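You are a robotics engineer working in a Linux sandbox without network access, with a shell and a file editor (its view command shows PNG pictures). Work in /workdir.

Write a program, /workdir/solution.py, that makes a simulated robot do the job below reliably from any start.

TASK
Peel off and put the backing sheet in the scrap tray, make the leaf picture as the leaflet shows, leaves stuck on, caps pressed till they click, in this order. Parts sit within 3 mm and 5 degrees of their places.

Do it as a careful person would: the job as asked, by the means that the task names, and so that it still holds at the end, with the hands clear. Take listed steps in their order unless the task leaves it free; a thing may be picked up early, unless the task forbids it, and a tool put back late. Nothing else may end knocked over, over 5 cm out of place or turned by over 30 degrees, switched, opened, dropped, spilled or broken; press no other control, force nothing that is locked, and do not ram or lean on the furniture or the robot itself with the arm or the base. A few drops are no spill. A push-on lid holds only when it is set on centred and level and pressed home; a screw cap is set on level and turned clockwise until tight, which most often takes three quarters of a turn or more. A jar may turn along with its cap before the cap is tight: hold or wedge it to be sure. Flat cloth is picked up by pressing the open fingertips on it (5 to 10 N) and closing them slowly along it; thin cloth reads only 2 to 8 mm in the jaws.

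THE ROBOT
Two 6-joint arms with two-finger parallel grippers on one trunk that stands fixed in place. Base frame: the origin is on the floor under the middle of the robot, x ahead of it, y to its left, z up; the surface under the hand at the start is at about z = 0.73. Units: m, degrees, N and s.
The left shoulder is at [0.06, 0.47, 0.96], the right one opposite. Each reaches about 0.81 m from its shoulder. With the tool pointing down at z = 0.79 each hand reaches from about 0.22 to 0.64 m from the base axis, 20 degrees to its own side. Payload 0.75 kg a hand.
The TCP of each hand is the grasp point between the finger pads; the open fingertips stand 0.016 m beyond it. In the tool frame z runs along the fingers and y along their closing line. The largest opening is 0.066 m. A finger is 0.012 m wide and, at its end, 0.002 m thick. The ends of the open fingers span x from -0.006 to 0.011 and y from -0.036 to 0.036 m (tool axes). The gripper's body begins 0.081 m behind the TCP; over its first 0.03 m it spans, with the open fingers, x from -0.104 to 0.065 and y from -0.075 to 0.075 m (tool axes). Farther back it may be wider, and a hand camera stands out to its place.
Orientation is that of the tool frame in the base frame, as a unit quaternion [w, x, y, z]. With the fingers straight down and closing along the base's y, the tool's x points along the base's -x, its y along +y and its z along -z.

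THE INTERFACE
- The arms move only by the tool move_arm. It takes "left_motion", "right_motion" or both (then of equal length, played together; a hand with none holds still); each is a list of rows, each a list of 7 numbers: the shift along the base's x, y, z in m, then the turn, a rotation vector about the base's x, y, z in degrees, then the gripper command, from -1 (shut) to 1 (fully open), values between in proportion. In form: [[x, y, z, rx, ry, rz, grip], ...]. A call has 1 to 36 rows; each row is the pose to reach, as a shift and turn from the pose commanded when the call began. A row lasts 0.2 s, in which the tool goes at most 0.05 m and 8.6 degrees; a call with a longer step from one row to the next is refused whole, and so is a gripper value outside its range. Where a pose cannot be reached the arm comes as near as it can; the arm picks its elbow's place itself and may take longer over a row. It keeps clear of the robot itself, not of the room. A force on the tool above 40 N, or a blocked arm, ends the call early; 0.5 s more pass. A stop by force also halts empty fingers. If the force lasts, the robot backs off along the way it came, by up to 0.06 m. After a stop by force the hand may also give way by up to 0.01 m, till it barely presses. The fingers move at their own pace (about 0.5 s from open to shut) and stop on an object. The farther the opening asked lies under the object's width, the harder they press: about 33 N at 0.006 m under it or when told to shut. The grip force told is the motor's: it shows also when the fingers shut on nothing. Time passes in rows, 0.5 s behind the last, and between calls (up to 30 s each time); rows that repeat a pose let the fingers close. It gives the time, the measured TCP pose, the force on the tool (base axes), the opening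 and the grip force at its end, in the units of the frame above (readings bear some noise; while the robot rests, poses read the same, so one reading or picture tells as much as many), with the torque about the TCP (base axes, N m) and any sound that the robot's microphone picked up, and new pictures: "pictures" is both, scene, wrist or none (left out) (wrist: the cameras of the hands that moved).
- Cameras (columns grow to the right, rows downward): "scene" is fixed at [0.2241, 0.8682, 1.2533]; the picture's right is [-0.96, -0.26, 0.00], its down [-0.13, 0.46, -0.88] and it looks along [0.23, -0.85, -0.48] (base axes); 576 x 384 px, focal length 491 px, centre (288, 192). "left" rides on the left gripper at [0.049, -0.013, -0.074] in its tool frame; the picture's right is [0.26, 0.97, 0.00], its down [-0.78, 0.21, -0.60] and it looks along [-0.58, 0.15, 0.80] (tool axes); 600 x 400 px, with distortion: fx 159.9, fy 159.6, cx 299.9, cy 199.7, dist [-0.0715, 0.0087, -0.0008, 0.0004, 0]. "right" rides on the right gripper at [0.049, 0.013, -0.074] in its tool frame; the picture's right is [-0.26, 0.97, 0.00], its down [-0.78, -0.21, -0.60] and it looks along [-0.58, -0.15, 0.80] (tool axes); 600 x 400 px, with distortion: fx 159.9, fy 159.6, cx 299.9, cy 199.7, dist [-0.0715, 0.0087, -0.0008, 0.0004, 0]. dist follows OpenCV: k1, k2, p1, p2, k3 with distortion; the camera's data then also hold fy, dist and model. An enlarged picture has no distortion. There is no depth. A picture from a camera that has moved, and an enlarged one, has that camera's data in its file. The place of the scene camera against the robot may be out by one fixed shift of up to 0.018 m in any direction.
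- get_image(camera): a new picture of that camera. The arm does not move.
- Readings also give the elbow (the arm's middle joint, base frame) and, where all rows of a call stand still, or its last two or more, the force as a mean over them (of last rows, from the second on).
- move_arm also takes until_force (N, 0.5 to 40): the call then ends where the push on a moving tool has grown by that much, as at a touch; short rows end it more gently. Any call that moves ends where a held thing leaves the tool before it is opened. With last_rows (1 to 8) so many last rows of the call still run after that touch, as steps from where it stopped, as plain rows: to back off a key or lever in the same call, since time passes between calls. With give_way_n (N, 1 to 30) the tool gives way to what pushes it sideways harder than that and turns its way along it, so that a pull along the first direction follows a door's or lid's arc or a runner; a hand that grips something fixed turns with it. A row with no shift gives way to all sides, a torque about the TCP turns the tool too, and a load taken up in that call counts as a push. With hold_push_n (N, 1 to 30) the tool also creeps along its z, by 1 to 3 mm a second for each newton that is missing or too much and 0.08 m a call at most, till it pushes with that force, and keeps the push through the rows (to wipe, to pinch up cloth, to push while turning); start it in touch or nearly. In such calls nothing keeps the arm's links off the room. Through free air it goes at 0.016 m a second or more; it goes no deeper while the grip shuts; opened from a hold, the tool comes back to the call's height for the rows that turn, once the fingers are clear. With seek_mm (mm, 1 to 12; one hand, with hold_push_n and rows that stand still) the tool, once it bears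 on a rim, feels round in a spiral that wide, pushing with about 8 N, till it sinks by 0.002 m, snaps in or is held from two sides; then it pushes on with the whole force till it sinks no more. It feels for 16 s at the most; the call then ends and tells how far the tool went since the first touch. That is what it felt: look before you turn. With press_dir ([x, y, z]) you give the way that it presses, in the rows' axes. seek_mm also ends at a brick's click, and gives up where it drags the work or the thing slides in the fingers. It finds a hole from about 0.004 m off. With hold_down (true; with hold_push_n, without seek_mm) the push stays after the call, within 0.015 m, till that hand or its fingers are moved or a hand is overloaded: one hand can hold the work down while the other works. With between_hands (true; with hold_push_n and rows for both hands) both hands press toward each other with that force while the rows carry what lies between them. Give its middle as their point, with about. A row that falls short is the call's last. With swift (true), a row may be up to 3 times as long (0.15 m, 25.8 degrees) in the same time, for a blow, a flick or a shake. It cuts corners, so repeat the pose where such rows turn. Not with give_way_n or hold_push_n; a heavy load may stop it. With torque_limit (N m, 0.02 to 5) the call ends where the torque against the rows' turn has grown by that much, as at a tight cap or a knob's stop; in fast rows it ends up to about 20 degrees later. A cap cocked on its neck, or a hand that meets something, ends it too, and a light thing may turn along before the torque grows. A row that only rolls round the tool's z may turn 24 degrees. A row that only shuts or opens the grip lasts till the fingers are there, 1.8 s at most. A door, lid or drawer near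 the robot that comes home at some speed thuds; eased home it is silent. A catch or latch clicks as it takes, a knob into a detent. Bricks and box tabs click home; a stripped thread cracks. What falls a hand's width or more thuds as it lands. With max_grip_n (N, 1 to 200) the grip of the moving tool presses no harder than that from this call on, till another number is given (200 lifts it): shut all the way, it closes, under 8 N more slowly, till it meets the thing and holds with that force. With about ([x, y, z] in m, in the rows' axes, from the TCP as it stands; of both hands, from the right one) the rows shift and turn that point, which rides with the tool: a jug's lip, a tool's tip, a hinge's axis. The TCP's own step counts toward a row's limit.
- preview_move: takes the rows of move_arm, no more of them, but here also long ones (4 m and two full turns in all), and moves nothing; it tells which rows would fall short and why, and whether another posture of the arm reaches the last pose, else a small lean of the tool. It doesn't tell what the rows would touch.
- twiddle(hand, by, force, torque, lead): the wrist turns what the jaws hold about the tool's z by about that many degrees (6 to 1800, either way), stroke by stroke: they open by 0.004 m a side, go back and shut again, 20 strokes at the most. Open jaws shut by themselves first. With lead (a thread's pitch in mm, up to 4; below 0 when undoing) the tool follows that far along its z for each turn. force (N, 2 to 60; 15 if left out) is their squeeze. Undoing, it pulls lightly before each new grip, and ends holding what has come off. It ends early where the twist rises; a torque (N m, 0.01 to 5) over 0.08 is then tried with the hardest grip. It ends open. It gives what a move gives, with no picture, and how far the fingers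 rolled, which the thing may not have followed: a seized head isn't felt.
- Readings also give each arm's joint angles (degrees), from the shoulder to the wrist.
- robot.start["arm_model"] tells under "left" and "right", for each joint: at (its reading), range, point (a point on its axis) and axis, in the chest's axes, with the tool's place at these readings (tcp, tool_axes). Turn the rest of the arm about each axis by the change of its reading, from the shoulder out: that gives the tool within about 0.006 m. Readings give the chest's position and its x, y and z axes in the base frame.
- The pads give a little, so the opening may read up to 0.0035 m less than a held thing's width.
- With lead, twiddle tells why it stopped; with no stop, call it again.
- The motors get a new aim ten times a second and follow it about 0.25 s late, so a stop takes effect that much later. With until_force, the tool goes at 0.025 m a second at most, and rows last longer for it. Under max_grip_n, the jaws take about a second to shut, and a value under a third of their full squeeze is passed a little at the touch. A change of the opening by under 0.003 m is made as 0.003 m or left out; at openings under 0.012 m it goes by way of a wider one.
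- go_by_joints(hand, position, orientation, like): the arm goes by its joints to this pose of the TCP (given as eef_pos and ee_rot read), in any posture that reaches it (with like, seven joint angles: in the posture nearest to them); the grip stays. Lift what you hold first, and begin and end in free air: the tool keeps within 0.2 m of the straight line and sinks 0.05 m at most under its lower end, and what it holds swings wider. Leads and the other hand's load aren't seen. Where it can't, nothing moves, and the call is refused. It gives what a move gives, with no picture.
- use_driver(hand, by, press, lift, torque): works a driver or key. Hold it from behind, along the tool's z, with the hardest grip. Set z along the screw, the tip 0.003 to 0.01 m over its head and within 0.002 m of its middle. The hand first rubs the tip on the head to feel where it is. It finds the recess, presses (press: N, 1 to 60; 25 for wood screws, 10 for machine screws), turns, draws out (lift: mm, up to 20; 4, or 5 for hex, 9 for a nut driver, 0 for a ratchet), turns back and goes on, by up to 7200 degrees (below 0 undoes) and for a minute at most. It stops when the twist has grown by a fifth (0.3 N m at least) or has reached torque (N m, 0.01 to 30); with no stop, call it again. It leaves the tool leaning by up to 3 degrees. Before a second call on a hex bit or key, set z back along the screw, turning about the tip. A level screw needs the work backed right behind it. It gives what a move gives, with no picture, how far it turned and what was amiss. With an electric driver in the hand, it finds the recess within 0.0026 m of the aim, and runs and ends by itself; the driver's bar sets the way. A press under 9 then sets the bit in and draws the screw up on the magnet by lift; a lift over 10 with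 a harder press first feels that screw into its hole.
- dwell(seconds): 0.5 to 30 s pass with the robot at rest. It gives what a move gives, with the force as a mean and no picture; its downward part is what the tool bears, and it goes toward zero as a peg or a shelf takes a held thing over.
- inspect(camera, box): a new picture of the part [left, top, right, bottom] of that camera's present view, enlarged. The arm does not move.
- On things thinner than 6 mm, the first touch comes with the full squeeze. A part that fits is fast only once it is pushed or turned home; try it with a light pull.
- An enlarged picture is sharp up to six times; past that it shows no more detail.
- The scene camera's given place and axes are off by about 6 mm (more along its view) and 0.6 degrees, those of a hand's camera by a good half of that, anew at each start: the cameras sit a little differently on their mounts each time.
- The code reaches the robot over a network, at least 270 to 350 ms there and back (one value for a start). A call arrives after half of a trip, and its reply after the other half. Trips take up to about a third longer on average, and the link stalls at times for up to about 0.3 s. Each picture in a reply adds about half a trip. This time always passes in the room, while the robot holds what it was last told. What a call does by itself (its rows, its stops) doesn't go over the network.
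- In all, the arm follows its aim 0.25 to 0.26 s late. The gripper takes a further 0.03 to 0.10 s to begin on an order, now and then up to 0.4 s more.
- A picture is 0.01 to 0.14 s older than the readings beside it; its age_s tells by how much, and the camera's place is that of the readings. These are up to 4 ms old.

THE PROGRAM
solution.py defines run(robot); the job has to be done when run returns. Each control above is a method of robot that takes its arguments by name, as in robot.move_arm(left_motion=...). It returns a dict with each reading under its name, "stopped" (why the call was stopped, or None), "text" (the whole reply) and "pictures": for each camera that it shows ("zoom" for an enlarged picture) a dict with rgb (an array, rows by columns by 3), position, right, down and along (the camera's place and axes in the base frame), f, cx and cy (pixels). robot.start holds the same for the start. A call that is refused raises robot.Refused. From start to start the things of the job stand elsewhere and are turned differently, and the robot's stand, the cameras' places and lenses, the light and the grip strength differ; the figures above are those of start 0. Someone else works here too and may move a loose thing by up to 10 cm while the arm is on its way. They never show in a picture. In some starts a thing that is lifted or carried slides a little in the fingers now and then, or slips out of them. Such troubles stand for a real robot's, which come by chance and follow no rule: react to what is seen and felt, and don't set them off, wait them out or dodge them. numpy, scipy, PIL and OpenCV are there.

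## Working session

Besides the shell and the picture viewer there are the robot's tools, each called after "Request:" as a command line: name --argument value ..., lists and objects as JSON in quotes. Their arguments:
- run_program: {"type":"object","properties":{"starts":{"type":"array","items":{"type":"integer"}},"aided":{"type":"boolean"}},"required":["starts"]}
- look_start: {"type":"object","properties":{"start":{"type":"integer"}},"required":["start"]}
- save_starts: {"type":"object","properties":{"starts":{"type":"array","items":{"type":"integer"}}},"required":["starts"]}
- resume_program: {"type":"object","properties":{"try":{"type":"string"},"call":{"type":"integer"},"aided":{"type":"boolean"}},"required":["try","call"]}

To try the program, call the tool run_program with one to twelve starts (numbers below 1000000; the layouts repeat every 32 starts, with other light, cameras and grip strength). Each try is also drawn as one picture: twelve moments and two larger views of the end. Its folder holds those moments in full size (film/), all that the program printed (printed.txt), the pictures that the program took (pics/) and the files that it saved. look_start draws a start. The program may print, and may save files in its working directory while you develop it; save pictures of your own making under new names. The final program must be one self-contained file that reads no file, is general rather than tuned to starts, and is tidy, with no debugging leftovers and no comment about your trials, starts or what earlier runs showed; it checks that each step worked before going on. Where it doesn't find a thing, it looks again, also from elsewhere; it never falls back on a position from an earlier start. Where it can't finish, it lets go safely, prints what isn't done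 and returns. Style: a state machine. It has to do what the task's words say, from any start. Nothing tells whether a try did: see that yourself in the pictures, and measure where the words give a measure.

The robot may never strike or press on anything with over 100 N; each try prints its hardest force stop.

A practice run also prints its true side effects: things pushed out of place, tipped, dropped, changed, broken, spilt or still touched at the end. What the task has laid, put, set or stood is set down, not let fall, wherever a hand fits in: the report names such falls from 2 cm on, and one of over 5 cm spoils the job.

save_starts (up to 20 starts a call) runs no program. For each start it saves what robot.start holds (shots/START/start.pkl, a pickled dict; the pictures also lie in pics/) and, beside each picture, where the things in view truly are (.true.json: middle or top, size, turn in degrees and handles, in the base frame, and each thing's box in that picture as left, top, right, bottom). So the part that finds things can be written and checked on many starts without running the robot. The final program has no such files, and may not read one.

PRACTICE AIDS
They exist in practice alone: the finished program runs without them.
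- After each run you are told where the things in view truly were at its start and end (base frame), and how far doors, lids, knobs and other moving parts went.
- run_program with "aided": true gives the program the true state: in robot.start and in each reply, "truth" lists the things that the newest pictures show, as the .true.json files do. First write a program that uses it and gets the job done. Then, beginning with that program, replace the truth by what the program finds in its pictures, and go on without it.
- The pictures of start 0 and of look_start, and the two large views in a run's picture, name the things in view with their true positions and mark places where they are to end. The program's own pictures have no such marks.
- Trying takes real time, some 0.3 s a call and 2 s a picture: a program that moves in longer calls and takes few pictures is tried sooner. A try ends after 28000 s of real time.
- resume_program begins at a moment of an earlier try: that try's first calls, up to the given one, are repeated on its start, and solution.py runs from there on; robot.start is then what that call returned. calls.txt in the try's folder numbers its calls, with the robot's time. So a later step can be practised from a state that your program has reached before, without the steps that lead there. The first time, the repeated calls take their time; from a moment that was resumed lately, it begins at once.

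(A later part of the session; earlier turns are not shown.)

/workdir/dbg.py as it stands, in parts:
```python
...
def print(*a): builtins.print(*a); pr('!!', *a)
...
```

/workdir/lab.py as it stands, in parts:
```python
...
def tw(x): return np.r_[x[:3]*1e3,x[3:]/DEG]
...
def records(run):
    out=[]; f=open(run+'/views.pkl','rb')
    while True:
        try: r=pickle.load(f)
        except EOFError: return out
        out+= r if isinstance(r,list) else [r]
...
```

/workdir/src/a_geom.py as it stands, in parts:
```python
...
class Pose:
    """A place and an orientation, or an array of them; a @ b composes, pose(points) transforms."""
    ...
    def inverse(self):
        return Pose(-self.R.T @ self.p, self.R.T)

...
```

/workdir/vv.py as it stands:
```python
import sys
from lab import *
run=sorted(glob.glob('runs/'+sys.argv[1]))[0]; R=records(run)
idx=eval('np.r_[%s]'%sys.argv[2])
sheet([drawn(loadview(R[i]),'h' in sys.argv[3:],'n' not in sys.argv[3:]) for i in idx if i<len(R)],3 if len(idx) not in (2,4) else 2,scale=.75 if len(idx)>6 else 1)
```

View /tmp/m.png

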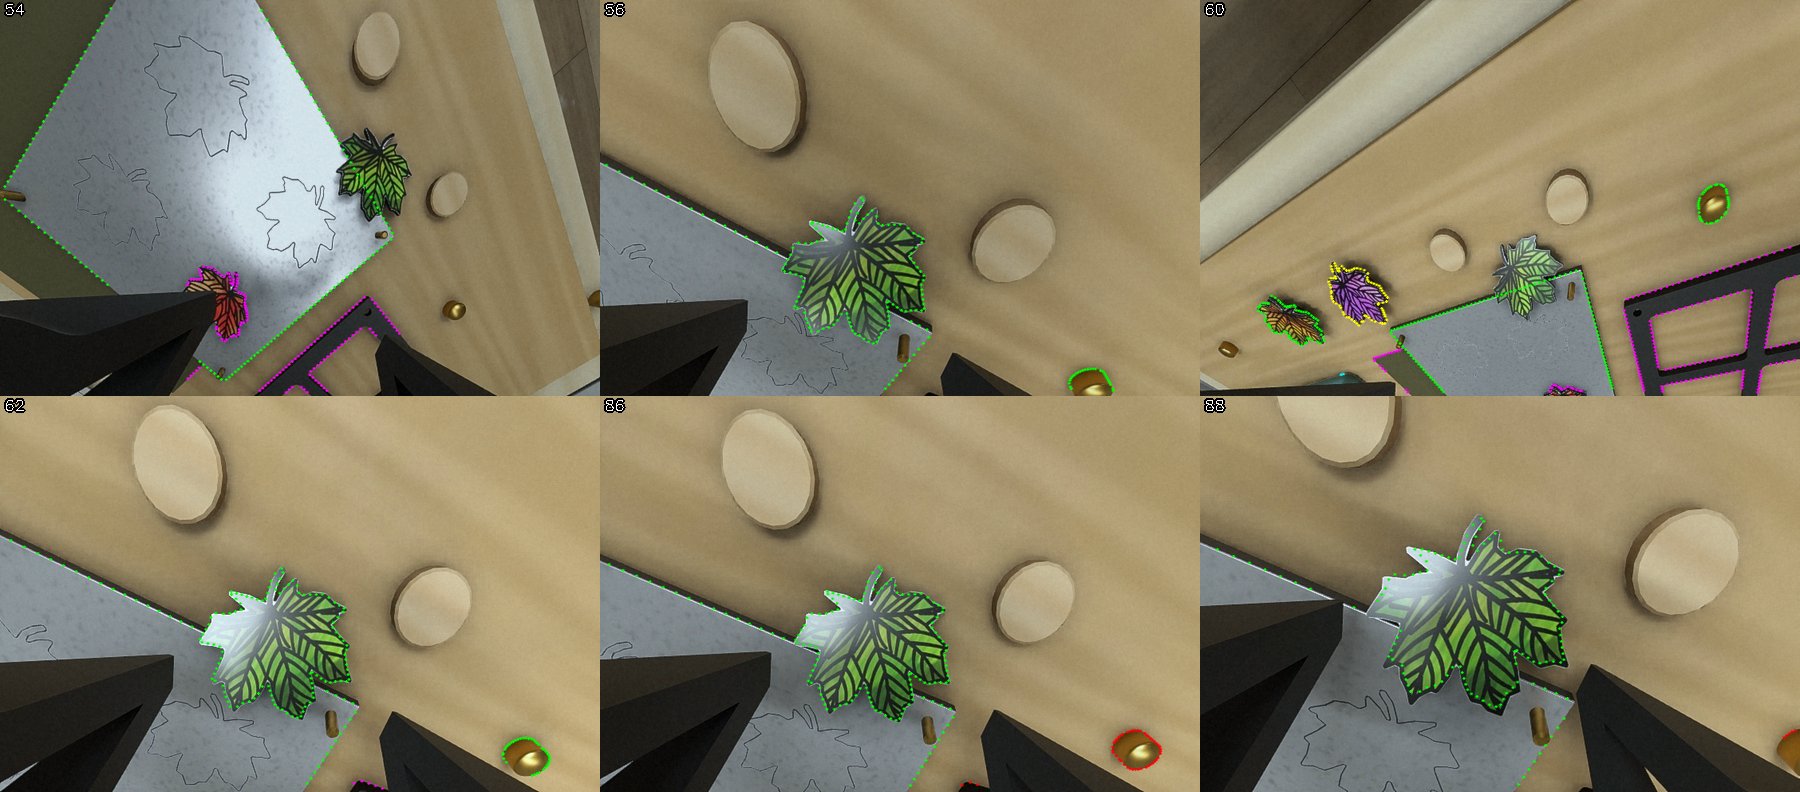

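```bash
cd /workdir; cat c8.py; sed -n 30,80p lab.py; grep -h -E "find (red|green|orange|purple) leaf|find frame|find backing" runs/04[4-7]*/out.txt | grep -v nofind | grep -v " l0 " | head -40; grep -l "left the tool" runs/0[34]*/out.txt | wc -l
```

```text
import sys,re
from lab import *
import multiprocessing as mp
def work(run):
    R=records(run); out=[]
    L=open(run+'/out.txt').read().split('\n')
    idx=[]
    for z,a,b in zip(L,L[1:],L[2:]):
        m=re.match(r'\s+look (\d+)',a)
        if m and 'find cap' in b and 'REACH_FOR' in z: idx.append(int(m.group(1)))
    for i in idx[:12]:
        v=loadview(R[i]); S=scene_of(v); nxt=scene_of(loadview(R[min(i+1,len(R)-1)]))
        near=lambda S: min([c for c in S.caps if c.base is None and c in S.known],key=lambda c: length(v.project(c.pose.p)-v.size/2),default=None)
        c0,c1=near(S),near(nxt)
        if c0 is None or c1 is None: continue
        p=c0.pose; S.forget(c0); cap=Cap(); res=[]
        G=[g for g in cap.guesses(v,p.p,.02)][:1]
        for g in G+([p] if 'nohint' not in sys.argv or not G else []):
          for axes,h,sp,odd in cap.stances(g):
            for pt in S._rests(v.pose.p,g.p,h):
                s=S._fit_stance(cap,v,Pose(pt,axes),h,sp,odd); res.append((s,cap.match,cap._brass_outside(v),cap.pose.R[:,2],cap.pose.lean/DEG,cap.pose.p))
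        res.sort(key=lambda r:-r[0]); b=res[0]; o=[r for r in res if r[3]@b[3]<.9][0]; q=c1.pose
        flag='' if b[3]@q.R[:,2]>.9 and length(b[5]-q.p)<.003 else 'CHANGED'
        out.append((b[0],b[0]-o[0],flag,'%s %3d was l%3.0f -> l%3.0f b%4.0f s%.2f m%.2f o%.2f | l%3.0f s%.2f m%.2f o%.2f %s'%(run[5:],i,q.lean/DEG,b[4],bearing(b[3])/DEG,*b[:3],o[4],*o[:3],flag)))
    return out
with mp.Pool(2) as P: A=sum(P.map(work,sum([sorted(glob.glob('runs/'+r+'*')) for r in sys.argv[1:] if r!='nohint'],[])),[])
for s,m,f,t in A:
    if f or m<.12 or s<.5: print(t)
print(len(A),np.percentile([a[0] for a in A],[5,25,50]),np.percentile([a[1] for a in A],[5,25,50]))
        out+= r if isinstance(r,list) else [r]
def drawn(v,hid=False,dot=True):
    im=rgb(v)
    if hid: cv2.drawContours(im,cv2.findContours(v.hidden,cv2.RETR_LIST,cv2.CHAIN_APPROX_SIMPLE)[0],-1,(0,120,255))
    if dot: dots(im,v,v.pts)
    cv2.putText(im,str(v.tag),(4,14),0,.5,(0,0,0),3); cv2.putText(im,str(v.tag),(4,14),0,.5,(255,255,255),1)
    return im
def scene_of(v):
    S=Scene(); z=spread_of(); pools={}
    for b in [S.mat,S.panel,S.sheet,S.tray,S.frame]+S.leaves+S.pins+S.caps: pools.setdefault(b.name,[]).append(b)
    for name,p,R,based in v.d['bodies']:
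        b=pools[name].pop(0); S.note(b,Pose(p,R),z,S.panel if based else None)
    for p in (S.board,S.stands): p.put(S.mat.pose@p.place,z)
    return S
    find red leaf 0.61/99 [-171.   26.    5.] y-40 l10 3.0s
    find red leaf 0.56/98 [-172.   25.    6.] y-40 l10 0.6s
    find green leaf 0.78/94 [-135.   94.    8.] y-6 l20 5.4s
    find green leaf 0.59/105 [-134.   94.   11.] y-7 l16 7.7s
    find green leaf 0.56/107 [-134.   93.   12.] y-9 l13 8.8s
    find green leaf 0.60/105 [-134.   92.   10.] y-10 l15 7.8s
    find green leaf 0.47/109 [-132.   92.    5.] y-9 l15 0.7s
18
```

```bash
cd /workdir; for s in 164 189 169 183 196; do echo "== $s"; for a in $(grep -n '!! Set' runs/047_start$s/out.txt | cut -d: -f1); do sed -n "$((a-7)),$((a+12))p" runs/047_start$s/out.txt | grep -v nudge | cut -c1-200; done; done
```

```text
== 164
  REACH_FOR c137 t213.3 green leaf left cost 0.30 tilt 30>30 head 28>-12 to [ 10. -16.  12.] y-25 l0
      look 44 l [-0.3 -1.2  0.7 -0.4  0.1  0. ] mat0.89/26 pan0.86/103 fra0.75/211 gre0.70/196 red0.33/34 
    find green leaf 0.73/102 [-170.  135.   13.] y15 l0 1.7s
      look 46 l [-0.6  0.1 -0.7 -0.1  0.2 -0.1] pan0.88/31 fra0.74/238 gre0.70/177 
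      look 48 l [-0.8 -0.2 -0.6 -0.1  0.3  0.1] fra0.74/200 gre0.63/173 
    picked gap 0.0564 [ 0.   0.5 -0.2 -0.3 -0.8  0.4]
   REPLY 152 240.4 ['stopped in row 7 (left hand): the held thing left the tool; the commanded pose is now the measured one']
!! Setback: the left arm was stopped: stopped in row 7 (left hand): the held thing left the tool; the commanded pose is now the measured one
  BACK_OFF c152 t240.4 
LAY_LEAF c154 t243.6 
      look 50 l [ 0.4  0.7 -0.2 -0.   0.2 -0.6] mat0.83/96 pan0.79/298 fra0.76/478 ora0.49/89 pur0.54/161 scr0.75/70 bac0.96/28 red0.70/117 
    find green leaf 0.71/101 [-83.  66.  12.] y-26 l0 5.2s
  REACH_FOR c157 t248.0 green leaf left cost 0.35 tilt 24>24 head -83>-82 to [ 10. -17.  12.] y-25 l0
      look 52 l [-2.1  0.  -1.4  0.2  0.3 -0.3] mat0.91/61 pan0.87/203 pin0.44/25 fra0.94/43 scr0.81/75 bac0.68/31 red0.56/90 gre0.71/172 
    find green leaf 0.75/95 [-83.  65.  12.] y-26 l0 1.9s
      look 54 l [ 0.5 -0.6 -0.1 -0.1 -0.1  0.2] mat0.84/54 pan0.86/136 fra0.98/32 scr0.77/72 bac0.63/28 red0.57/46 gre0.70/171 
      look 56 l [-0.1 -0.  -0.5  0.  -0.  -0.3] mat0.84/50 pan0.78/125 pin0.61/24 fra0.99/27 scr0.78/70 red0.50/27 gre0.71/166 
    picked gap 0.0523 [-0.1  0.5  0.  -0.1  0.1 -0.5]
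      look 58 l [-0.7 -0.5  0.1 -0.1  0.3  0. ] mat0.95/70 pan0.82/78 pin0.64/14 pur0.33/45 scr0.66/67 red0.63/41 gre0.69/80 H[-0.4 -0.3 -0.2  0.   0.3  0.7]
      look 60 l [-0.2  0.   0.   0.   0.1  0. ] mat0.97/72 pan0.79/78 pin0.84/15 pur0.37/35 scr0.85/55 red0.72/48 gre0.66/79 H[-0.3 -0.4 -0.3  0.1  0.6  0.6]
== 189
  REACH_FOR c93 t141.0 red leaf right cost 0.23 tilt 24>24 head 38>76 to [-1.  1. 12.] y26 l0
      look 30 r [-0.4 -2.4 -3.2 -0.   0.3  0. ] mat0.70/45 pan0.75/125 fra0.52/152 pur0.61/125 red0.64/170 gre0.48/31 cap0.60/28 scr0.60/56 
    find red leaf 0.71/87 [-170.   45.   13.] y-12 l0 0.6s
      look 32 r [ 0.  -0.  -0.6 -0.  -0.1 -0.1] mat0.61/55 pan0.75/105 fra0.56/146 pur0.61/78 scr0.42/45 red0.65/168 
      look 34 r [-0.2 -1.  -0.6 -0.4  0.1  0. ] mat0.66/47 pan0.78/87 pin0.89/15 fra0.55/143 pur0.52/69 scr0.41/39 red0.67/160 
    picked gap 0.0482 [-0.6  0.1  0.6 -0.3 -0.4  0.1]
   REPLY 111 168.6 ['stopped in row 5 (right hand): the held thing left the tool; the commanded pose is now the measured one']
!! Setback: the right arm was stopped: stopped in row 5 (right hand): the held thing left the tool; the commanded pose is now the measured one
  BACK_OFF c111 t168.6 
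LAY_LEAF c113 t172.2 
      look 36 r [-1.5 -0.5  0.3  0.   0.3  0.1] mat0.94/187 pan0.88/232 fra0.72/338 scr0.67/184 bac0.69/184 
    find red leaf 0.71/92 [-24.  -5.  12.] y54 l0 2.5s
  REACH_FOR c116 t177.2 red leaf right cost 0.19 tilt 24>24 head 48>20 to [-1.  1. 12.] y26 l0
      look 38 r [-0.6 -0.4 -1.5 -0.2  0.3  0.2] mat0.94/117 pan0.88/165 fra0.82/65 gre0.56/37 scr0.59/26 red0.74/174 
    find red leaf 0.76/95 [-23.  -5.  12.] y54 l0 0.4s
      look 40 r [ 0.1 -0.1 -0.1 -0.  -0.   0. ] mat0.94/89 pan0.87/124 fra0.65/51 red0.75/176 
      look 42 r [ 0.4  0.1  0.   0.  -0.   0.1] mat0.95/69 pan0.87/87 fra0.65/53 red0.75/178 
    picked gap 0.049 [ 2.4  0.8  0.5  0.2 -0.1  0.4]
      look 44 r [-0.3  0.7  0.   0.1  0.1 -0.1] mat0.92/95 pan0.92/87 fra0.73/69 scr0.67/59 red0.65/80 H[-1.8 -0.7 -0.7  0.6  0.2  0. ]
      look 46 r [ 0.  -0.5 -0.  -0.3  0.   0.1] mat0.93/86 pan0.90/93 pin0.68/30 fra0.70/31 scr0.54/47 red0.54/81 H[-1.8 -0.7 -0.7  0.9  0.4  0. ]
== 169
  REACH_FOR c564 t805.6 cap right cost 0.56 tilt 36>36 head -70>37 to [ 29. -40.  20.] y39 l0
      look 176 r [ 1.1  0.6  1.3  0.1 -0.2  0. ] cap0.69/84 scr0.58/43 bac0.32/37 
    find cap 0.79/54 [-176. -341.    5.] y2 l0 3.3s
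      look 178 r [ 0.   0.1 -0.6 -0.  -0.   0. ] bac0.27/32 cap0.65/84 
      look 180 r [-0.1  0.5 -0.2 -0.  -0.2  0.1] cap0.63/82 
    picked gap 0.0138 [-0.2 -0.  -0.2  0.3  0.5  0.4]
      look 182 r [ 0.5  0.9 -2.5  0.3 -0.1  0.3] mat0.98/43 pin0.21/21 red0.25/40 gre0.36/80 fra0.02/39 cap0.98/14 H[-0.3 -0.1 -0.2 -0.   0.7  0. ]
!! Setback: the panel doesn't show where it was
  BACK_OFF c589 t848.4 
PRESS_CAP c598 t866.5 
      look 184 r [-1.  -0.1  0.3  0.1  0.  -0.3] mat0.96/31 scr0.78/128 bac0.52/86 
    find cap 0.88/52 [-175. -340.    5.] y2 l0 6.1s
  REACH_FOR c604 t873.5 cap right cost 0.54 tilt 36>36 head -70>37 to [ 28. -38.  20.] y38 l0
      look 186 r [ 1.4  0.2  1.5 -0.1 -0.1  0. ] scr0.66/49 bac0.18/37 cap0.58/83 
    find cap 0.76/54 [-175. -341.    5.] y2 l0 1.7s
      look 188 r [-1.1 -0.2 -0.6 -0.1  0.1  0.1] bac0.32/30 cap0.64/84 
      look 190 r [-0.2 -0.2 -0.1 -0.   0.   0. ] cap0.64/85 
    picked gap 0.0138 [ 0.4  0.  -0.7 -0.   0.2 -0. ]
      look 192 r [-0.2  0.2 -0.3 -0.2  0.2  0.1] mat0.96/45 pin0.59/22 red0.20/36 gre0.33/80 fra0.26/43 cap0.91/16 H[-0. -0. -0.  0.  0. -0.]
      look 194 r [-0.8 -0.4 -1.3 -0.  -0.  -0.1] mat0.92/52 pin0.28/6 scr0.56/30 red0.27/29 gre0.47/74 fra0.35/48 cap0.63/25 H[ 0.   0.   0.   0.   0.1 -0. ]
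== 183
    placed purple leaf 0.42 [-0.3  1.2 -0.5]
LAY_LEAF c280 t397.5 
LAY_FRAME c280 t397.5 
  REACH_FOR c280 t397.5 frame left cost 0.12 tilt 12>12 head 2>-0 to [-39.  36.  14.] y-0 l0
      look 86 l [ 1.2 -0.5  2.   0.  -0.2 -0.1] mat0.96/37 pan0.95/85 fra0.79/557 red0.26/124 
    find frame 0.79/282 [  0. 250.   7.] y2 l0 0.7s
      look 88 l [-0.2  0.2 -0.6 -0.   0.1  0.2] pan0.85/36 red0.37/51 fra0.06/358 
!! Setback: the frame isn't under the fingers
  BACK_OFF c287 t409.6 
LAY_FRAME c288 t412.6 
      look 90 l [ 0.5 -1.3 -1.1 -0.2  0.1 -0.2] mat0.96/44 pan0.88/177 red0.48/123 gre0.53/47 ora0.67/86 pur0.57/63 
    find frame 0.90/273 [-62. 258.   7.] y2 l0 2.2s
  REACH_FOR c292 t417.0 frame left cost 0.12 tilt 12>12 head 2>-0 to [-40.  36.  14.] y-0 l0
      look 92 l [ 0.   0.7  1.6  0.1 -0.1  0.2] mat0.86/30 pan0.76/79 red0.42/74 gre0.42/36 ora0.32/60 fra0.77/512 
    find frame 0.76/259 [-63. 259.   7.] y2 l0 0.7s
      look 94 l [-0.1  0.3  0.3  0.1 -0.   0.1] pan0.74/34 red0.52/34 fra0.77/357 
      look 96 l [ 0.5  0.3  0.3  0.  -0.1  0.1] pan0.83/29 red0.34/33 fra0.76/287 
    picked gap 0.0111 [ 0.8  0.   0.1 -0.   0.4  0. ]
      look 100 l [ 0.7 -0.4  0.4  0.1  0.1 -0. ] mat0.93/64 pan0.85/50 scr0.50/107 bac0.98/28 ora0.63/149 pur0.67/189 fra0.73/190 H[-0.1  0.1  0.2 -0.2 -0.1 -0. ]
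      look 104 l [-0.2  0.  -0.1  0.   0.   0. ] mat0.94/63 pan0.73/48 scr0.56/100 ora0.70/190 pur0.68/189 fra0.72/189 H[-0.1  0.1  0.1 -0.2 -0.2 -0. ]
== 196
!! Setback: the left hand doesn't get where it should
  BACK_OFF c779 t1058.3 
CENTRE_PANEL c781 t1061.5 
      look 227 l [ 0.2  0.7  0.4  0.  -0.1  0.1] mat0.90/215 scr0.87/114 bac0.86/78 red0.66/120 gre0.73/145 ora0.47/182 pur0.71/170 fra0.94/173 cap0.64/28 
  REACH_FOR c785 t1065.3 frame left cost 0.15 tilt 18>18 head -3>-3 to [ 0. -0. 14.] y-0 l0
      look 229 l [-0.8 -0.3 -0.4  0.  -0.  -0.1] mat0.86/74 scr0.45/53 ora0.58/189 pur0.69/183 fra0.89/145 cap0.76/58 
      look 231 l [0.2 0.1 0.5 0.  0.1 0.1] ora0.59/194 pur0.59/173 fra0.95/86 cap0.76/31 
      look 233 l [ 0.1 -0.7 -0.2 -0.1 -0.  -0. ] red0.31/26 ora0.52/184 pur0.56/177 fra0.90/86 cap0.78/29 
      before fingers 0 believed [0.3 2.5 0.  0.  0.  0.7] hand [506.4  60.5 765. ] 
      after fingers [ 0.2 -0.   0.2  0.  -0.   0. ] 0.0111 
      before fingers 0.022 believed [ 0.5 -0.6  0.   0.   0.  -0.2] hand [507.   57.8 765.3] 
      after fingers [-0.  -0.1  0.1 -0.2  0.   0.2] 0.0221 
      look 234 l [ 1.   0.8  1.3  0.  -0.  -0.1] mat0.96/65 scr0.92/44 bac0.95/57 red0.83/29 gre0.80/35 ora0.60/87 pur0.69/87 fra0.94/82 
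```

```bash
cd /workdir; python vv.py 047_start169 181,182,191,192,193,194
```

```text
(no output)
```

View /tmp/m.png

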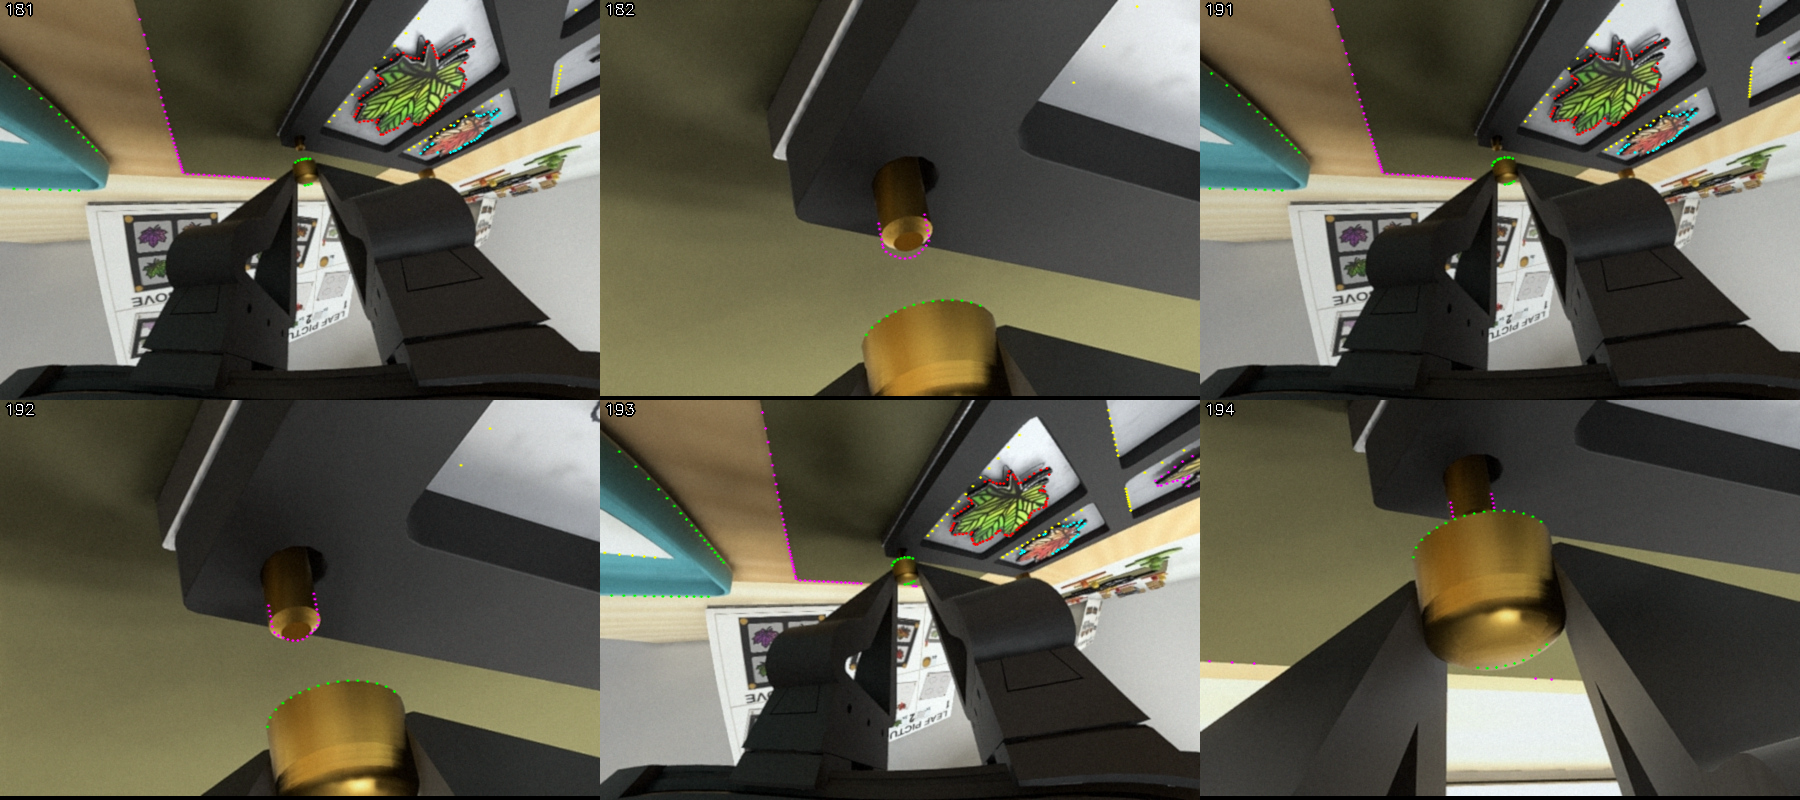

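```bash
cd /workdir; a=$(grep -n 'LAY_FRAME' runs/047_start169/out.txt | head -1 | cut -d: -f1); sed -n "$a,\$p" runs/047_start169/out.txt | grep -v nudge | cut -c1-200; python - <<'P'
from lab import *
R=records('runs/047_start169')
for i in range(125,len(R),2):
    B={}
    for n,p,Rm,b in R[i][1]['bodies']: B.setdefault(n,Pose(p,Rm))
    if 'frame' in B: print(i,tw(B['mat'].inverse()@B['panel']-Pose()),tw(B['panel'].inverse()@B['frame']-Pose()))
P
```

```text
LAY_FRAME c276 t413.8 
  REACH_FOR c276 t413.8 pin right cost 0.04 tilt 6>6 head 38>38 to [-82. -84.  21.] y40 l0
      look 86 r [ 0.1 -0.3 -0.  -0.1  0.  -0.1] pan0.90/76 pin0.78/29 scr0.62/89 bac0.71/94 
      look 88 r [ 0.3  0.2 -0.   0.  -0.1 -0. ] pan0.92/41 pin0.73/35 scr0.62/68 bac0.82/77 pur0.49/34 
      look 90 r [-0.5 -0.6 -0.1 -0.1  0.1 -0.1] pan0.87/26 pin0.79/37 scr0.63/64 bac0.98/40 pur0.58/35 
      before fingers 0 believed [-39.6 -37.6   0.    0.    0.   -0. ] hand [ 439.2 -155.9  766.9] 
      after fingers [-0.1  0.4  0.2  0.  -0.   0. ] 0.004 
      before fingers 0.016 believed [-0.3 -2.1  0.   0.   0.   0.1] hand [ 478.7 -119.9  767.4] 
      after fingers [-0.2 -0.3  0.  -0.1  0.1 -0. ] 0.0163 
      look 91 r [-0.1  0.9  0.5  0.3 -0.1  0.6] mat0.86/55 pan0.86/55 scr0.88/102 bac0.80/120 
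  SLID [ 0.7 -2.2  0.   0.   0.  -0.2] 
  REACH_FOR c295 t444.1 pin left cost 0.11 tilt 18>18 head -52>-52 to [-133.  133.   21.] y-50 l0
      look 93 l [-0.7 -3.   2.  -0.2 -0.  -0.3] mat0.96/54 pan0.52/39 pin0.55/37 fra0.85/157 gre0.72/28 ora0.45/41 
      look 95 l [-0.3 -0.1  0.  -0.  -0.  -0. ] mat0.97/42 pan0.56/40 pin0.58/39 fra0.83/142 ora0.55/36 
      look 97 l [-0.3  0.3 -1.  -0.  -0.1 -0.1] mat0.95/36 pan0.32/26 pin0.59/40 fra0.80/120 gre0.49/26 ora0.50/40 
      before fingers 0 believed [ 50.5 -54.9   0.    0.    0.   -0.4] hand [484.   45.2 767.8] 
      after fingers [ 0.  -0.1  0.5 -0.  -0.1  0. ] 0.0042 
      before fingers 0.016 believed [-1.3 -1.6  0.   0.   0.  -0.3] hand [431.   98.4 769.4] 
      after fingers [-0.6  0.4  0.2  0.1  0.3 -0.1] 0.016 
      look 98 l [ 0.8  0.   0.9 -0.  -0.1  0.1] pan0.94/75 fra0.86/303 ora0.76/44 
  SLID [-2.2 -1.8  0.   0.   0.  -0.1] 
  REACH_FOR c320 t483.8 frame left cost 0.51 tilt 36>36 head -89>-92 to [-52.  48.  14.] y-90 l0
      look 100 l [-2.3  2.  -1.6  0.7  0.6 -0.2] mat0.93/41 pan0.66/59 fra0.51/479 scr0.60/56 bac0.39/42 red0.41/35 
    find frame 0.74/235 [  0. 250.   7.] y2 l0 1.4s
      look 102 l [-0.5  0.2 -0.5  0.1  0.2 -0.3] mat0.76/43 pan0.59/57 scr0.58/63 red0.19/31 fra0.49/329 
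      look 104 l [-0.2 -0.5 -0.   0.1  0.  -0.1] mat0.64/43 pan0.60/60 scr0.56/60 red0.23/37 fra0.63/287 
    picked gap 0.0108 [ 0.6 -0.   0.2  0.  -0.8 -0. ]
      look 108 l [ 1.2 -0.7  2.1 -0.1 -0.   0.1] pan0.55/107 red0.83/114 gre0.68/33 ora0.69/139 pur0.50/57 fra0.67/179 H[-0.2  0.1 -0.4  0.1 -0.3 -0.4]
      look 112 l [-0.8 -0.1  0.2  0.   0.2 -0. ] pan0.74/98 red0.71/171 ora0.58/146 fra0.70/182 H[-0.2  0.1 -0.4  0.  -0.3 -0.4]
      look 116 l [ 0.6 -0.5  0.8 -0.2 -0.1  0. ] pan0.67/113 red0.76/156 ora0.60/144 fra0.70/178 H[-0.2  0.1 -0.4 -0.  -0.3 -0.3]
      look 120 l [-0.3 -0.3  1.3 -0.   0.2  0.1] pan0.56/94 red0.63/162 ora0.55/144 fra0.70/179 H[-0.2  0.1 -0.4 -0.  -0.3 -0.2]
    sink 6 [ 0.4 -0.5 20.2  0.   0.2 -0.2] [ 0.8 -0.8 16.  -0.5  0.2 -0.1]
      SLOW settle
        start [ 0.1  0.6  3.5 -0.  -0.3 -0.1] joints [-36.4  54.4  63.9 -36.6  45.6  75.9]
      look 124 l [-0.4 -0.5  0.4 -0.2  0.1 -0. ] pan0.82/95 red0.74/158 ora0.62/145 fra0.70/180 H[-0.1  0.1 -0.3 -0.1  0.1 -0.2]
      look 128 l [ 0.6 -0.1 -0.1 -0.  -0.1  0. ] pan0.80/97 red0.75/161 ora0.63/145 fra0.70/180 H[-0.1  0.1 -0.3 -0.1  0.1 -0.2]
      look 132 l [ 0.   0.   0.4 -0.   0.   0. ] pan0.81/98 red0.73/164 ora0.63/145 fra0.68/181 H[-0.1  0.1 -0.3 -0.1  0.1 -0.2]
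    sink 9 [-0.   0.1 19.5  0.2  0.2  0. ] [-0.4  1.3 -0.1  0.2  0.4 -0. ]
      look 134 l [ 0.1 -1.2  0.1 -0.2 -0.3 -0.3] mat0.94/139 scr0.69/153 bac0.71/58 red0.64/168 gre0.36/80 ora0.52/191 pur0.49/61 fra0.83/138 
PRESS_CAP c427 t608.4 
  REACH_FOR c427 t608.4 cap left cost 0.04 tilt 0>0 head 0>-42 to [-135.  132.   20.] y-40 l0
      look 136 l [-0.8 -2.2  1.2 -0.3 -0.   0.1] cap0.76/77 
    find cap 0.85/52 [-249.  167.   -4.] y2 l0 2.6s
      look 138 l [ 0.1 -0.2 -0.2 -0.1 -0.   0. ] cap0.74/84 
      look 140 l [ 0.  -0.  -0.2 -0.  -0.1  0. ] cap0.74/81 
    picked gap 0.0139 [ 0.   0.  -0.2  0.   0.2  0.3]
      look 142 l [ 0.6 -0.1  0.3 -0.   0.1  0.2] pin0.55/19 cap0.80/10 H[-0.4  0.1 -0.3  0.  -0.4 -0. ]
      look 144 l [-0.5  0.4  0.4  0.   0.1  0. ] ora0.66/35 cap0.83/21 H[-0.4 -0.  -0.3  0.  -0.4 -0. ]
      look 146 l [-0.3  0.2  0.4  0.   0.   0. ] ora0.69/34 cap0.85/21 H[-0.4 -0.  -0.3  0.  -0.4  0. ]
    sink 10 [-0.8  0.3 11.2 -0.1  0.2  0. ] [-0.  -0.2  1.1  0.  -0.1  0.1]
   REPLY 468 668.2 ['heard: snap']
     press 18 [-0.3  0.3  0.2 -0.1 -0.1  0.1] [1.9, -3.2, 22.1]
      look 148 l [ 0.8 -0.7 -0.1 -0.3 -0.2 -0. ] mat0.98/28 red0.31/31 ora0.72/46 fra0.93/45 cap0.38/47 
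PRESS_CAP c473 t673.6 
  REACH_FOR c473 t673.6 cap right cost 0.04 tilt 0>0 head 20>-12 to [-136.  -35.   20.] y-11 l0
      look 150 r [-0.1  0.1  0.5 -0.   0.   0.1] cap0.78/75 scr0.67/48 bac0.86/29 
    find cap 0.88/52 [-220. -281.    5.] y2 l0 2.7s
      look 152 r [-0.1 -0.   0.2  0.  -0.1 -0.1] scr0.65/45 bac0.89/29 cap0.72/80 
      look 154 r [ 0.2  0.4  0.3  0.  -0.   0. ] scr0.66/47 bac0.91/29 cap0.75/82 
    picked gap 0.014 [ 0.6  0.  -0.1  0.   0.2  0.1]
      look 156 r [ 0.4 -0.5 -0.7 -0.   0.1  0.1] pin0.53/19 ora0.55/73 pur0.43/32 fra0.73/44 cap0.84/11 H[-0.5  0.1 -0.2  0.  -0.5  0. ]
      look 158 r [0.1 0.5 0.1 0.2 0.  0.1] ora0.60/61 fra0.81/34 cap0.88/21 H[-0.3 -0.1 -0.5  0.   1.5 -0. ]
    sink 8 [-0.1 -0.  12.   1.   2.1 -0.2] [ 0.1 -0.1  1.1 -0.4  1.1  0. ]
   REPLY 508 727.5 ['heard: snap']
     press 18 [-1.1 -1.1 -0.8 -0.  -0.1  0.1] [-1.2, -0.6, 8.5]
      look 160 r [ 0.4 -0.3  0.2 -0.1 -0.   0. ] mat0.97/35 ora0.67/57 pur0.56/29 fra0.82/42 cap0.57/46 
PRESS_CAP c513 t732.9 
  REACH_FOR c513 t732.9 cap left cost 0.33 tilt 30>30 head 50>-32 to [ 31. 128.  20.] y-31 l0
      look 162 l [ 0.7 -2.3 -0.4 -0.4 -0.2 -0.2] cap0.69/85 
    find cap 0.85/54 [-202.  250.    5.] y2 l0 2.7s
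      look 164 l [0.2 0.7 0.  0.1 0.1 0. ] cap0.71/84 
      look 166 l [-0.1 -0.2  0.1 -0.1 -0.1  0. ] cap0.68/83 
    picked gap 0.014 [ 0.2  0.  -0.1  0.  -0.3  0. ]
      look 168 l [ 1.2  0.9 -0.4  0.3 -0.3 -0.1] pin0.49/21 scr0.76/32 red0.57/90 gre0.45/68 fra0.68/28 cap0.96/15 H[-0.2  0.  -0.1  0.   0.2 -0. ]
      look 170 l [-0.6 -0.1 -0.3 -0.   0.1 -0. ] mat0.87/28 pin0.16/11 scr0.69/34 red0.64/84 gre0.38/52 fra0.62/31 cap0.76/24 H[ 0.1 -0.1 -0.8  0.   0.  -0. ]
      look 172 l [-0.2 -0.1  0.1 -0.  -0.  -0.2] mat0.93/28 pin0.09/9 scr0.81/33 red0.64/83 gre0.34/50 fra0.78/33 cap0.72/24 H[ 0.1 -0.  -0.8  0.  -0.1 -0. ]
    sink 11 [-0.4 -0.  11.8 -0.2  0.2 -0.2] [ 1.3 -0.5  1.5 -0.7 -0.4 -0.2]
   REPLY 559 800.0 ['heard: snap']
     press 18 [ 0.8  0.6 -0.8  0.1 -0.4 -0.2] [-2.3, 2.2, 19.7]
      look 174 l [ 0.2 -0.3  0.8  0.1 -0.2 -0.1] mat0.96/37 red0.66/94 gre0.46/65 fra0.76/44 cap0.54/54 
PRESS_CAP c564 t805.6 
  REACH_FOR c564 t805.6 cap right cost 0.56 tilt 36>36 head -70>37 to [ 29. -40.  20.] y39 l0
      look 176 r [ 1.1  0.6  1.3  0.1 -0.2  0. ] cap0.69/84 scr0.58/43 bac0.32/37 
    find cap 0.79/54 [-176. -341.    5.] y2 l0 3.3s
      look 178 r [ 0.   0.1 -0.6 -0.  -0.   0. ] bac0.27/32 cap0.65/84 
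      look 180 r [-0.1  0.5 -0.2 -0.  -0.2  0.1] cap0.63/82 
    picked gap 0.0138 [-0.2 -0.  -0.2  0.3  0.5  0.4]
      look 182 r [ 0.5  0.9 -2.5  0.3 -0.1  0.3] mat0.98/43 pin0.21/21 red0.25/40 gre0.36/80 fra0.02/39 cap0.98/14 H[-0.3 -0.1 -0.2 -0.   0.7  0. ]
!! Setback: the panel doesn't show where it was
  BACK_OFF c589 t848.4 
PRESS_CAP c598 t866.5 
      look 184 r [-1.  -0.1  0.3  0.1  0.  -0.3] mat0.96/31 scr0.78/128 bac0.52/86 
    find cap 0.88/52 [-175. -340.    5.] y2 l0 6.1s
  REACH_FOR c604 t873.5 cap right cost 0.54 tilt 36>36 head -70>37 to [ 28. -38.  20.] y38 l0
      look 186 r [ 1.4  0.2  1.5 -0.1 -0.1  0. ] scr0.66/49 bac0.18/37 cap0.58/83 
    find cap 0.76/54 [-175. -341.    5.] y2 l0 1.7s
      look 188 r [-1.1 -0.2 -0.6 -0.1  0.1  0.1] bac0.32/30 cap0.64/84 
      look 190 r [-0.2 -0.2 -0.1 -0.   0.   0. ] cap0.64/85 
    picked gap 0.0138 [ 0.4  0.  -0.7 -0.   0.2 -0. ]
      look 192 r [-0.2  0.2 -0.3 -0.2  0.2  0.1] mat0.96/45 pin0.59/22 red0.20/36 gre0.33/80 fra0.26/43 cap0.91/16 H[-0. -0. -0.  0.  0. -0.]
      look 194 r [-0.8 -0.4 -1.3 -0.  -0.  -0.1] mat0.92/52 pin0.28/6 scr0.56/30 red0.27/29 gre0.47/74 fra0.35/48 cap0.63/25 H[ 0.   0.   0.   0.   0.1 -0. ]
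      look 196 r [-0.2  0.4  0.2  0.3  0.2  0.1] mat0.94/50 pin0.46/12 scr0.63/30 red0.18/30 gre0.46/76 fra0.37/48 cap0.62/25 H[ 0.1 -0.   0.   0.   0.2 -0. ]
      look 198 r [ 0.   0.1  0.3 -0.  -0.   0. ] mat0.95/48 pin0.39/15 scr0.60/30 red0.28/28 gre0.48/74 fra0.35/47 cap0.59/25 H[ 0.1 -0.   0.   0.   0.2 -0. ]
    sink 13 [-0.   0.3 11.3  0.1  0.4  0. ] [0.3 0.5 1.5 0.2 0.1 0.1]
   REPLY 654 947.3 ['heard: snap']
     press 18 [ 0.3  0.  -0.3  0.4 -0.2  0. ] [11.5, 8.4, 20.1]
      look 200 r [ 0.4  0.2  0.6  0.2 -0.1 -0. ] mat0.97/61 scr0.62/30 red0.21/52 gre0.50/85 fra0.31/53 cap0.49/51 
PRESS_CAP c659 t952.9 
CENTRE_PANEL c659 t952.9 
      look 202 r [-1.   0.6  0.6 -0.1  0.2 -0.1] mat0.94/183 scr0.73/68 bac0.98/51 red0.53/129 gre0.49/159 ora0.43/159 pur0.41/120 fra0.72/156 
  REACH_FOR c663 t961.8 frame right cost 0.74 tilt 36>36 head 87>89 to [-41.   1.  14.] y90 l0
      look 204 r [ 1.  -0.8  0.2  0.1  0.   0.1] mat0.94/78 gre0.45/130 pur0.51/125 fra0.36/108 cap0.74/61 cap0.63/44 
      look 206 r [-0.8  0.4 -1.   0.2  0.2  0.2] mat0.84/33 red0.22/28 gre0.30/73 pur0.34/71 fra0.70/81 cap0.74/31 
      look 208 r [-0.2  0.  -0.1 -0.1  0.   0.2] red0.18/32 fra0.65/75 cap0.69/30 
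      before fingers 0 believed [-12.1  47.1   0.    0.    0.   -1.5] hand [504.6 -50.6 764.9] 
      after fingers [ 0.8 -1.   0.2 -0.   0.  -0. ] 0.0111 
      before fingers 0.022 believed [-5.5  6.   0.   0.   0.   0.6] hand [514.8 -93.4 765.9] 
      after fingers [-0.7 -1.  -0.6 -0.3  0.3 -0. ] 0.022 
      look 209 r [ 0.2 -0.5 -1.7  0.  -0.2 -0.3] mat0.98/88 red0.58/26 gre0.58/67 pur0.59/68 fra0.81/80 
  SLID [-6.1  6.3  0.   0.   0.   0.9] 
  REACH_FOR c684 t994.6 frame right cost 0.77 tilt 36>36 head -1>-2 to [ 0. -1. 14.] y0 l0
      look 211 r [-0.9  2.1 -0.2  0.5 -0.  -0. ] scr0.49/142 bac0.56/43 ora0.50/146 pur0.43/133 fra0.68/112 cap0.55/58 cap0.48/47 
      look 213 r [-0.2  0.2  0.1  0.   0.  -0.1] scr0.38/71 gre0.12/28 ora0.29/102 pur0.29/84 fra0.86/86 cap0.80/27 
      look 215 r [-0.5 -0.6 -0.5 -0.   0.2 -0. ] scr0.33/62 gre0.08/31 ora0.20/33 pur0.48/36 fra0.75/79 cap0.65/30 
      before fingers 0 believed [-46.2   7.1   0.    0.    0.    0.6] hand [451.  -29.9 765.2] 
      after fingers [ 0.   0.2  0.3  0.  -0.  -0.1] 0.0111 
      before fingers 0.022 believed [-0.2  0.6  0.   0.   0.   0.1] hand [496.9 -35.3 765.5] 
      after fingers [-1.1  0.3 -0.7  0.   0.2 -0. ] 0.022 
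      look 216 r [ 1.4  0.   0.6  0.1 -0.2  0.2] mat0.90/36 scr0.58/108 bac0.64/85 gre0.52/31 ora0.63/73 pur0.62/69 fra0.85/80 
  SLID [-0.   0.9  0.   0.   0.   0.5] 
CENTRE_PANEL c704 t1026.3 
      look 218 r [ 0.5  0.1  0.3  0.1 -0.   0.2] mat0.92/133 scr0.75/74 bac0.93/48 red0.60/114 gre0.66/148 ora0.52/157 pur0.71/173 fra0.88/168 
CHECK c708 t1032.3 
      look 220 r [ 0.  -0.2  0.   0.   0.  -0. ] mat0.94/134 scr0.84/64 bac0.99/48 red0.59/112 gre0.68/146 ora0.52/158 pur0.73/172 fra0.89/168 cap0.73/26 
    placed red leaf 0.19 [0.5 0.3 0.2]
    placed green leaf 0.18 [-0.3  0.5  0.3]
    placed orange leaf 0.21 [-0.4 -0.5  0.2]
    placed purple leaf 0.23 [-0.4 -0.6 -0.1]
    placed frame 0.30 [ 0.7 -0.6  0. ]
!! The leaf picture is finished.
END t 1040.0 calls 711 real 775 cpu 104
125 [-52.15  48.42   6.     0.     0.    -0.02] [  0.4    1.38  28.37   0.18   0.21 -89.92]
127 [-52.15  48.42   6.     0.     0.    -0.02] [  0.4    1.38  28.37   0.18   0.21 -89.92]
129 [-52.13  48.24   6.     0.     0.    -0.03] [ -0.16   1.64  28.56   0.05   0.32 -89.97]
131 [-52.13  48.24   6.     0.     0.    -0.03] [ -0.16   1.64  28.56   0.05   0.32 -89.97]
133 [-53.07  48.34   6.     0.     0.    -0.43] [ -0.13   1.35   7.6   -0.38  -0.19 -90.11]
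135 [-53.07  48.34   6.     0.     0.    -0.43] [ -0.13   1.35   8.    -0.    -0.   -90.11]
137 [-53.07  48.34   6.     0.     0.    -0.43] [ -0.13   1.35   8.    -0.    -0.   -90.11]
139 [-53.07  48.34   6.     0.     0.    -0.43] [ -0.13   1.35   8.    -0.    -0.   -90.11]
141 [-53.17  48.37   6.     0.     0.    -0.45] [ -0.24   1.43   8.    -0.    -0.   -90.04]
143 [-53.09  48.3    6.     0.     0.    -0.47] [ -0.33   1.46   8.     0.     0.   -89.97]
145 [-53.05  48.3    6.     0.     0.    -0.49] [ -0.37   1.49   8.     0.     0.   -89.93]
147 [-52.54  47.06   6.     0.     0.    -0.66] [ -0.39   1.39   8.     0.     0.   -89.79]
149 [-52.54  47.06   6.     0.     0.    -0.66] [ -0.39   1.39   8.     0.     0.   -89.79]
151 [-52.54  47.06   6.     0.     0.    -0.66] [ -0.39   1.39   8.     0.     0.   -89.79]
153 [-52.54  47.06   6.     0.     0.    -0.66] [ -0.39   1.39   8.     0.     0.   -89.79]
155 [-52.58  47.14   6.     0.     0.    -0.72] [ -0.52   1.31   8.     0.     0.   -89.82]
157 [-52.65  47.34   6.     0.     0.    -0.72] [ -0.58   1.3    8.     0.     0.   -89.81]
159 [-53.    46.37   6.     0.     0.    -0.97] [ -0.66   1.22   8.     0.     0.   -89.86]
161 [-53.    46.37   6.     0.     0.    -0.97] [ -0.66   1.22   8.     0.     0.   -89.86]
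163 [-53.    46.37   6.     0.     0.    -0.97] [ -0.66   1.22   8.     0.     0.   -89.86]
165 [-53.    46.37   6.     0.     0.    -0.97] [ -0.66   1.22   8.     0.     0.   -89.86]
167 [-52.89  46.04   6.     0.     0.    -0.98] [ -0.66   1.25   8.     0.     0.   -89.85]
169 [-53.11  45.97   6.     0.     0.    -0.89] [ -0.66   1.32   8.     0.     0.   -89.83]
171 [-53.09  45.98   6.     0.     0.    -0.8 ] [ -0.63   1.36   8.     0.     0.   -89.81]
173 [-52.66  45.3    6.     0.     0.    -1.17] [ -0.6    1.35   8.     0.     0.   -89.82]
175 [-52.66  45.3    6.     0.     0.    -1.17] [ -0.6    1.35   8.     0.     0.   -89.82]
177 [-52.66  45.3    6.     0.     0.    -1.17] [ -0.6    1.35   8.     0.     0.   -89.82]
179 [-52.66  45.3    6.     0.     0.    -1.17] [ -0.6    1.35   8.     0.     0.   -89.82]
181 [-52.79  45.64   6.     0.     0.    -1.2 ] [ -0.6    1.35   8.     0.     0.   -89.82]
183 [-52.99  47.12   6.     0.     0.    -1.51] [ -0.6    1.35   8.     0.     0.   -89.82]
185 [-52.99  47.12   6.     0.     0.    -1.51] [ -0.6    1.35   8.     0.     0.   -89.82]
187 [-52.99  47.12   6.     0.     0.    -1.51] [ -0.6    1.35   8.     0.     0.   -89.82]
189 [-52.99  47.12   6.     0.     0.    -1.51] [ -0.6    1.35   8.     0.     0.   -89.82]
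191 [-53.12  47.36   6.     0.     0.    -1.6 ] [ -0.59   1.34   8.     0.     0.   -89.82]
193 [-53.32  47.54   6.     0.     0.    -1.66] [ -0.56   1.34   8.     0.     0.   -89.82]
195 [-53.33  47.48   6.     0.     0.    -1.65] [ -0.56   1.33   8.     0.     0.   -89.82]
197 [-53.31  47.48   6.     0.     0.    -1.66] [ -0.54   1.32   8.     0.     0.   -89.81]
199 [-53.24  47.63   6.     0.     0.    -1.66] [ -0.52   1.32   8.     0.     0.   -89.81]
201 [-53.7   46.79   6.     0.     0.    -1.37] [ -0.52   1.17   8.     0.     0.   -89.84]
203 [-53.55  46.83   6.     0.     0.    -1.4 ] [ -0.51   1.14   8.     0.     0.   -89.84]
205 [-53.46  46.72   6.     0.     0.    -1.51] [ -0.5    1.09   8.     0.     0.   -89.82]
207 [-53.37  46.79   6.     0.     0.    -1.51] [ -0.5    1.07   8.     0.     0.   -89.82]
209 [-46.26   6.12   6.     0.     0.     0.86] [  0.39  -0.83   8.     0.     0.   -90.  ]
211 [-46.4    6.03   6.     0.     0.     0.6 ] [  0.26  -0.67   8.    -0.    -0.   -90.05]
213 [-46.44   5.96   6.     0.     0.     0.54] [  0.11  -0.6    8.     0.     0.   -89.98]
215 [-46.39   5.86   6.     0.     0.     0.56] [  0.1   -0.6    8.     0.     0.   -89.98]
217 [-0.42  0.56  6.    0.    0.    0.44] [  0.65  -0.57   8.     0.     0.   -89.98]
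219 [-0.45  0.54  6.    0.    0.    0.43] [  0.68  -0.6    8.     0.     0.   -89.98]
```

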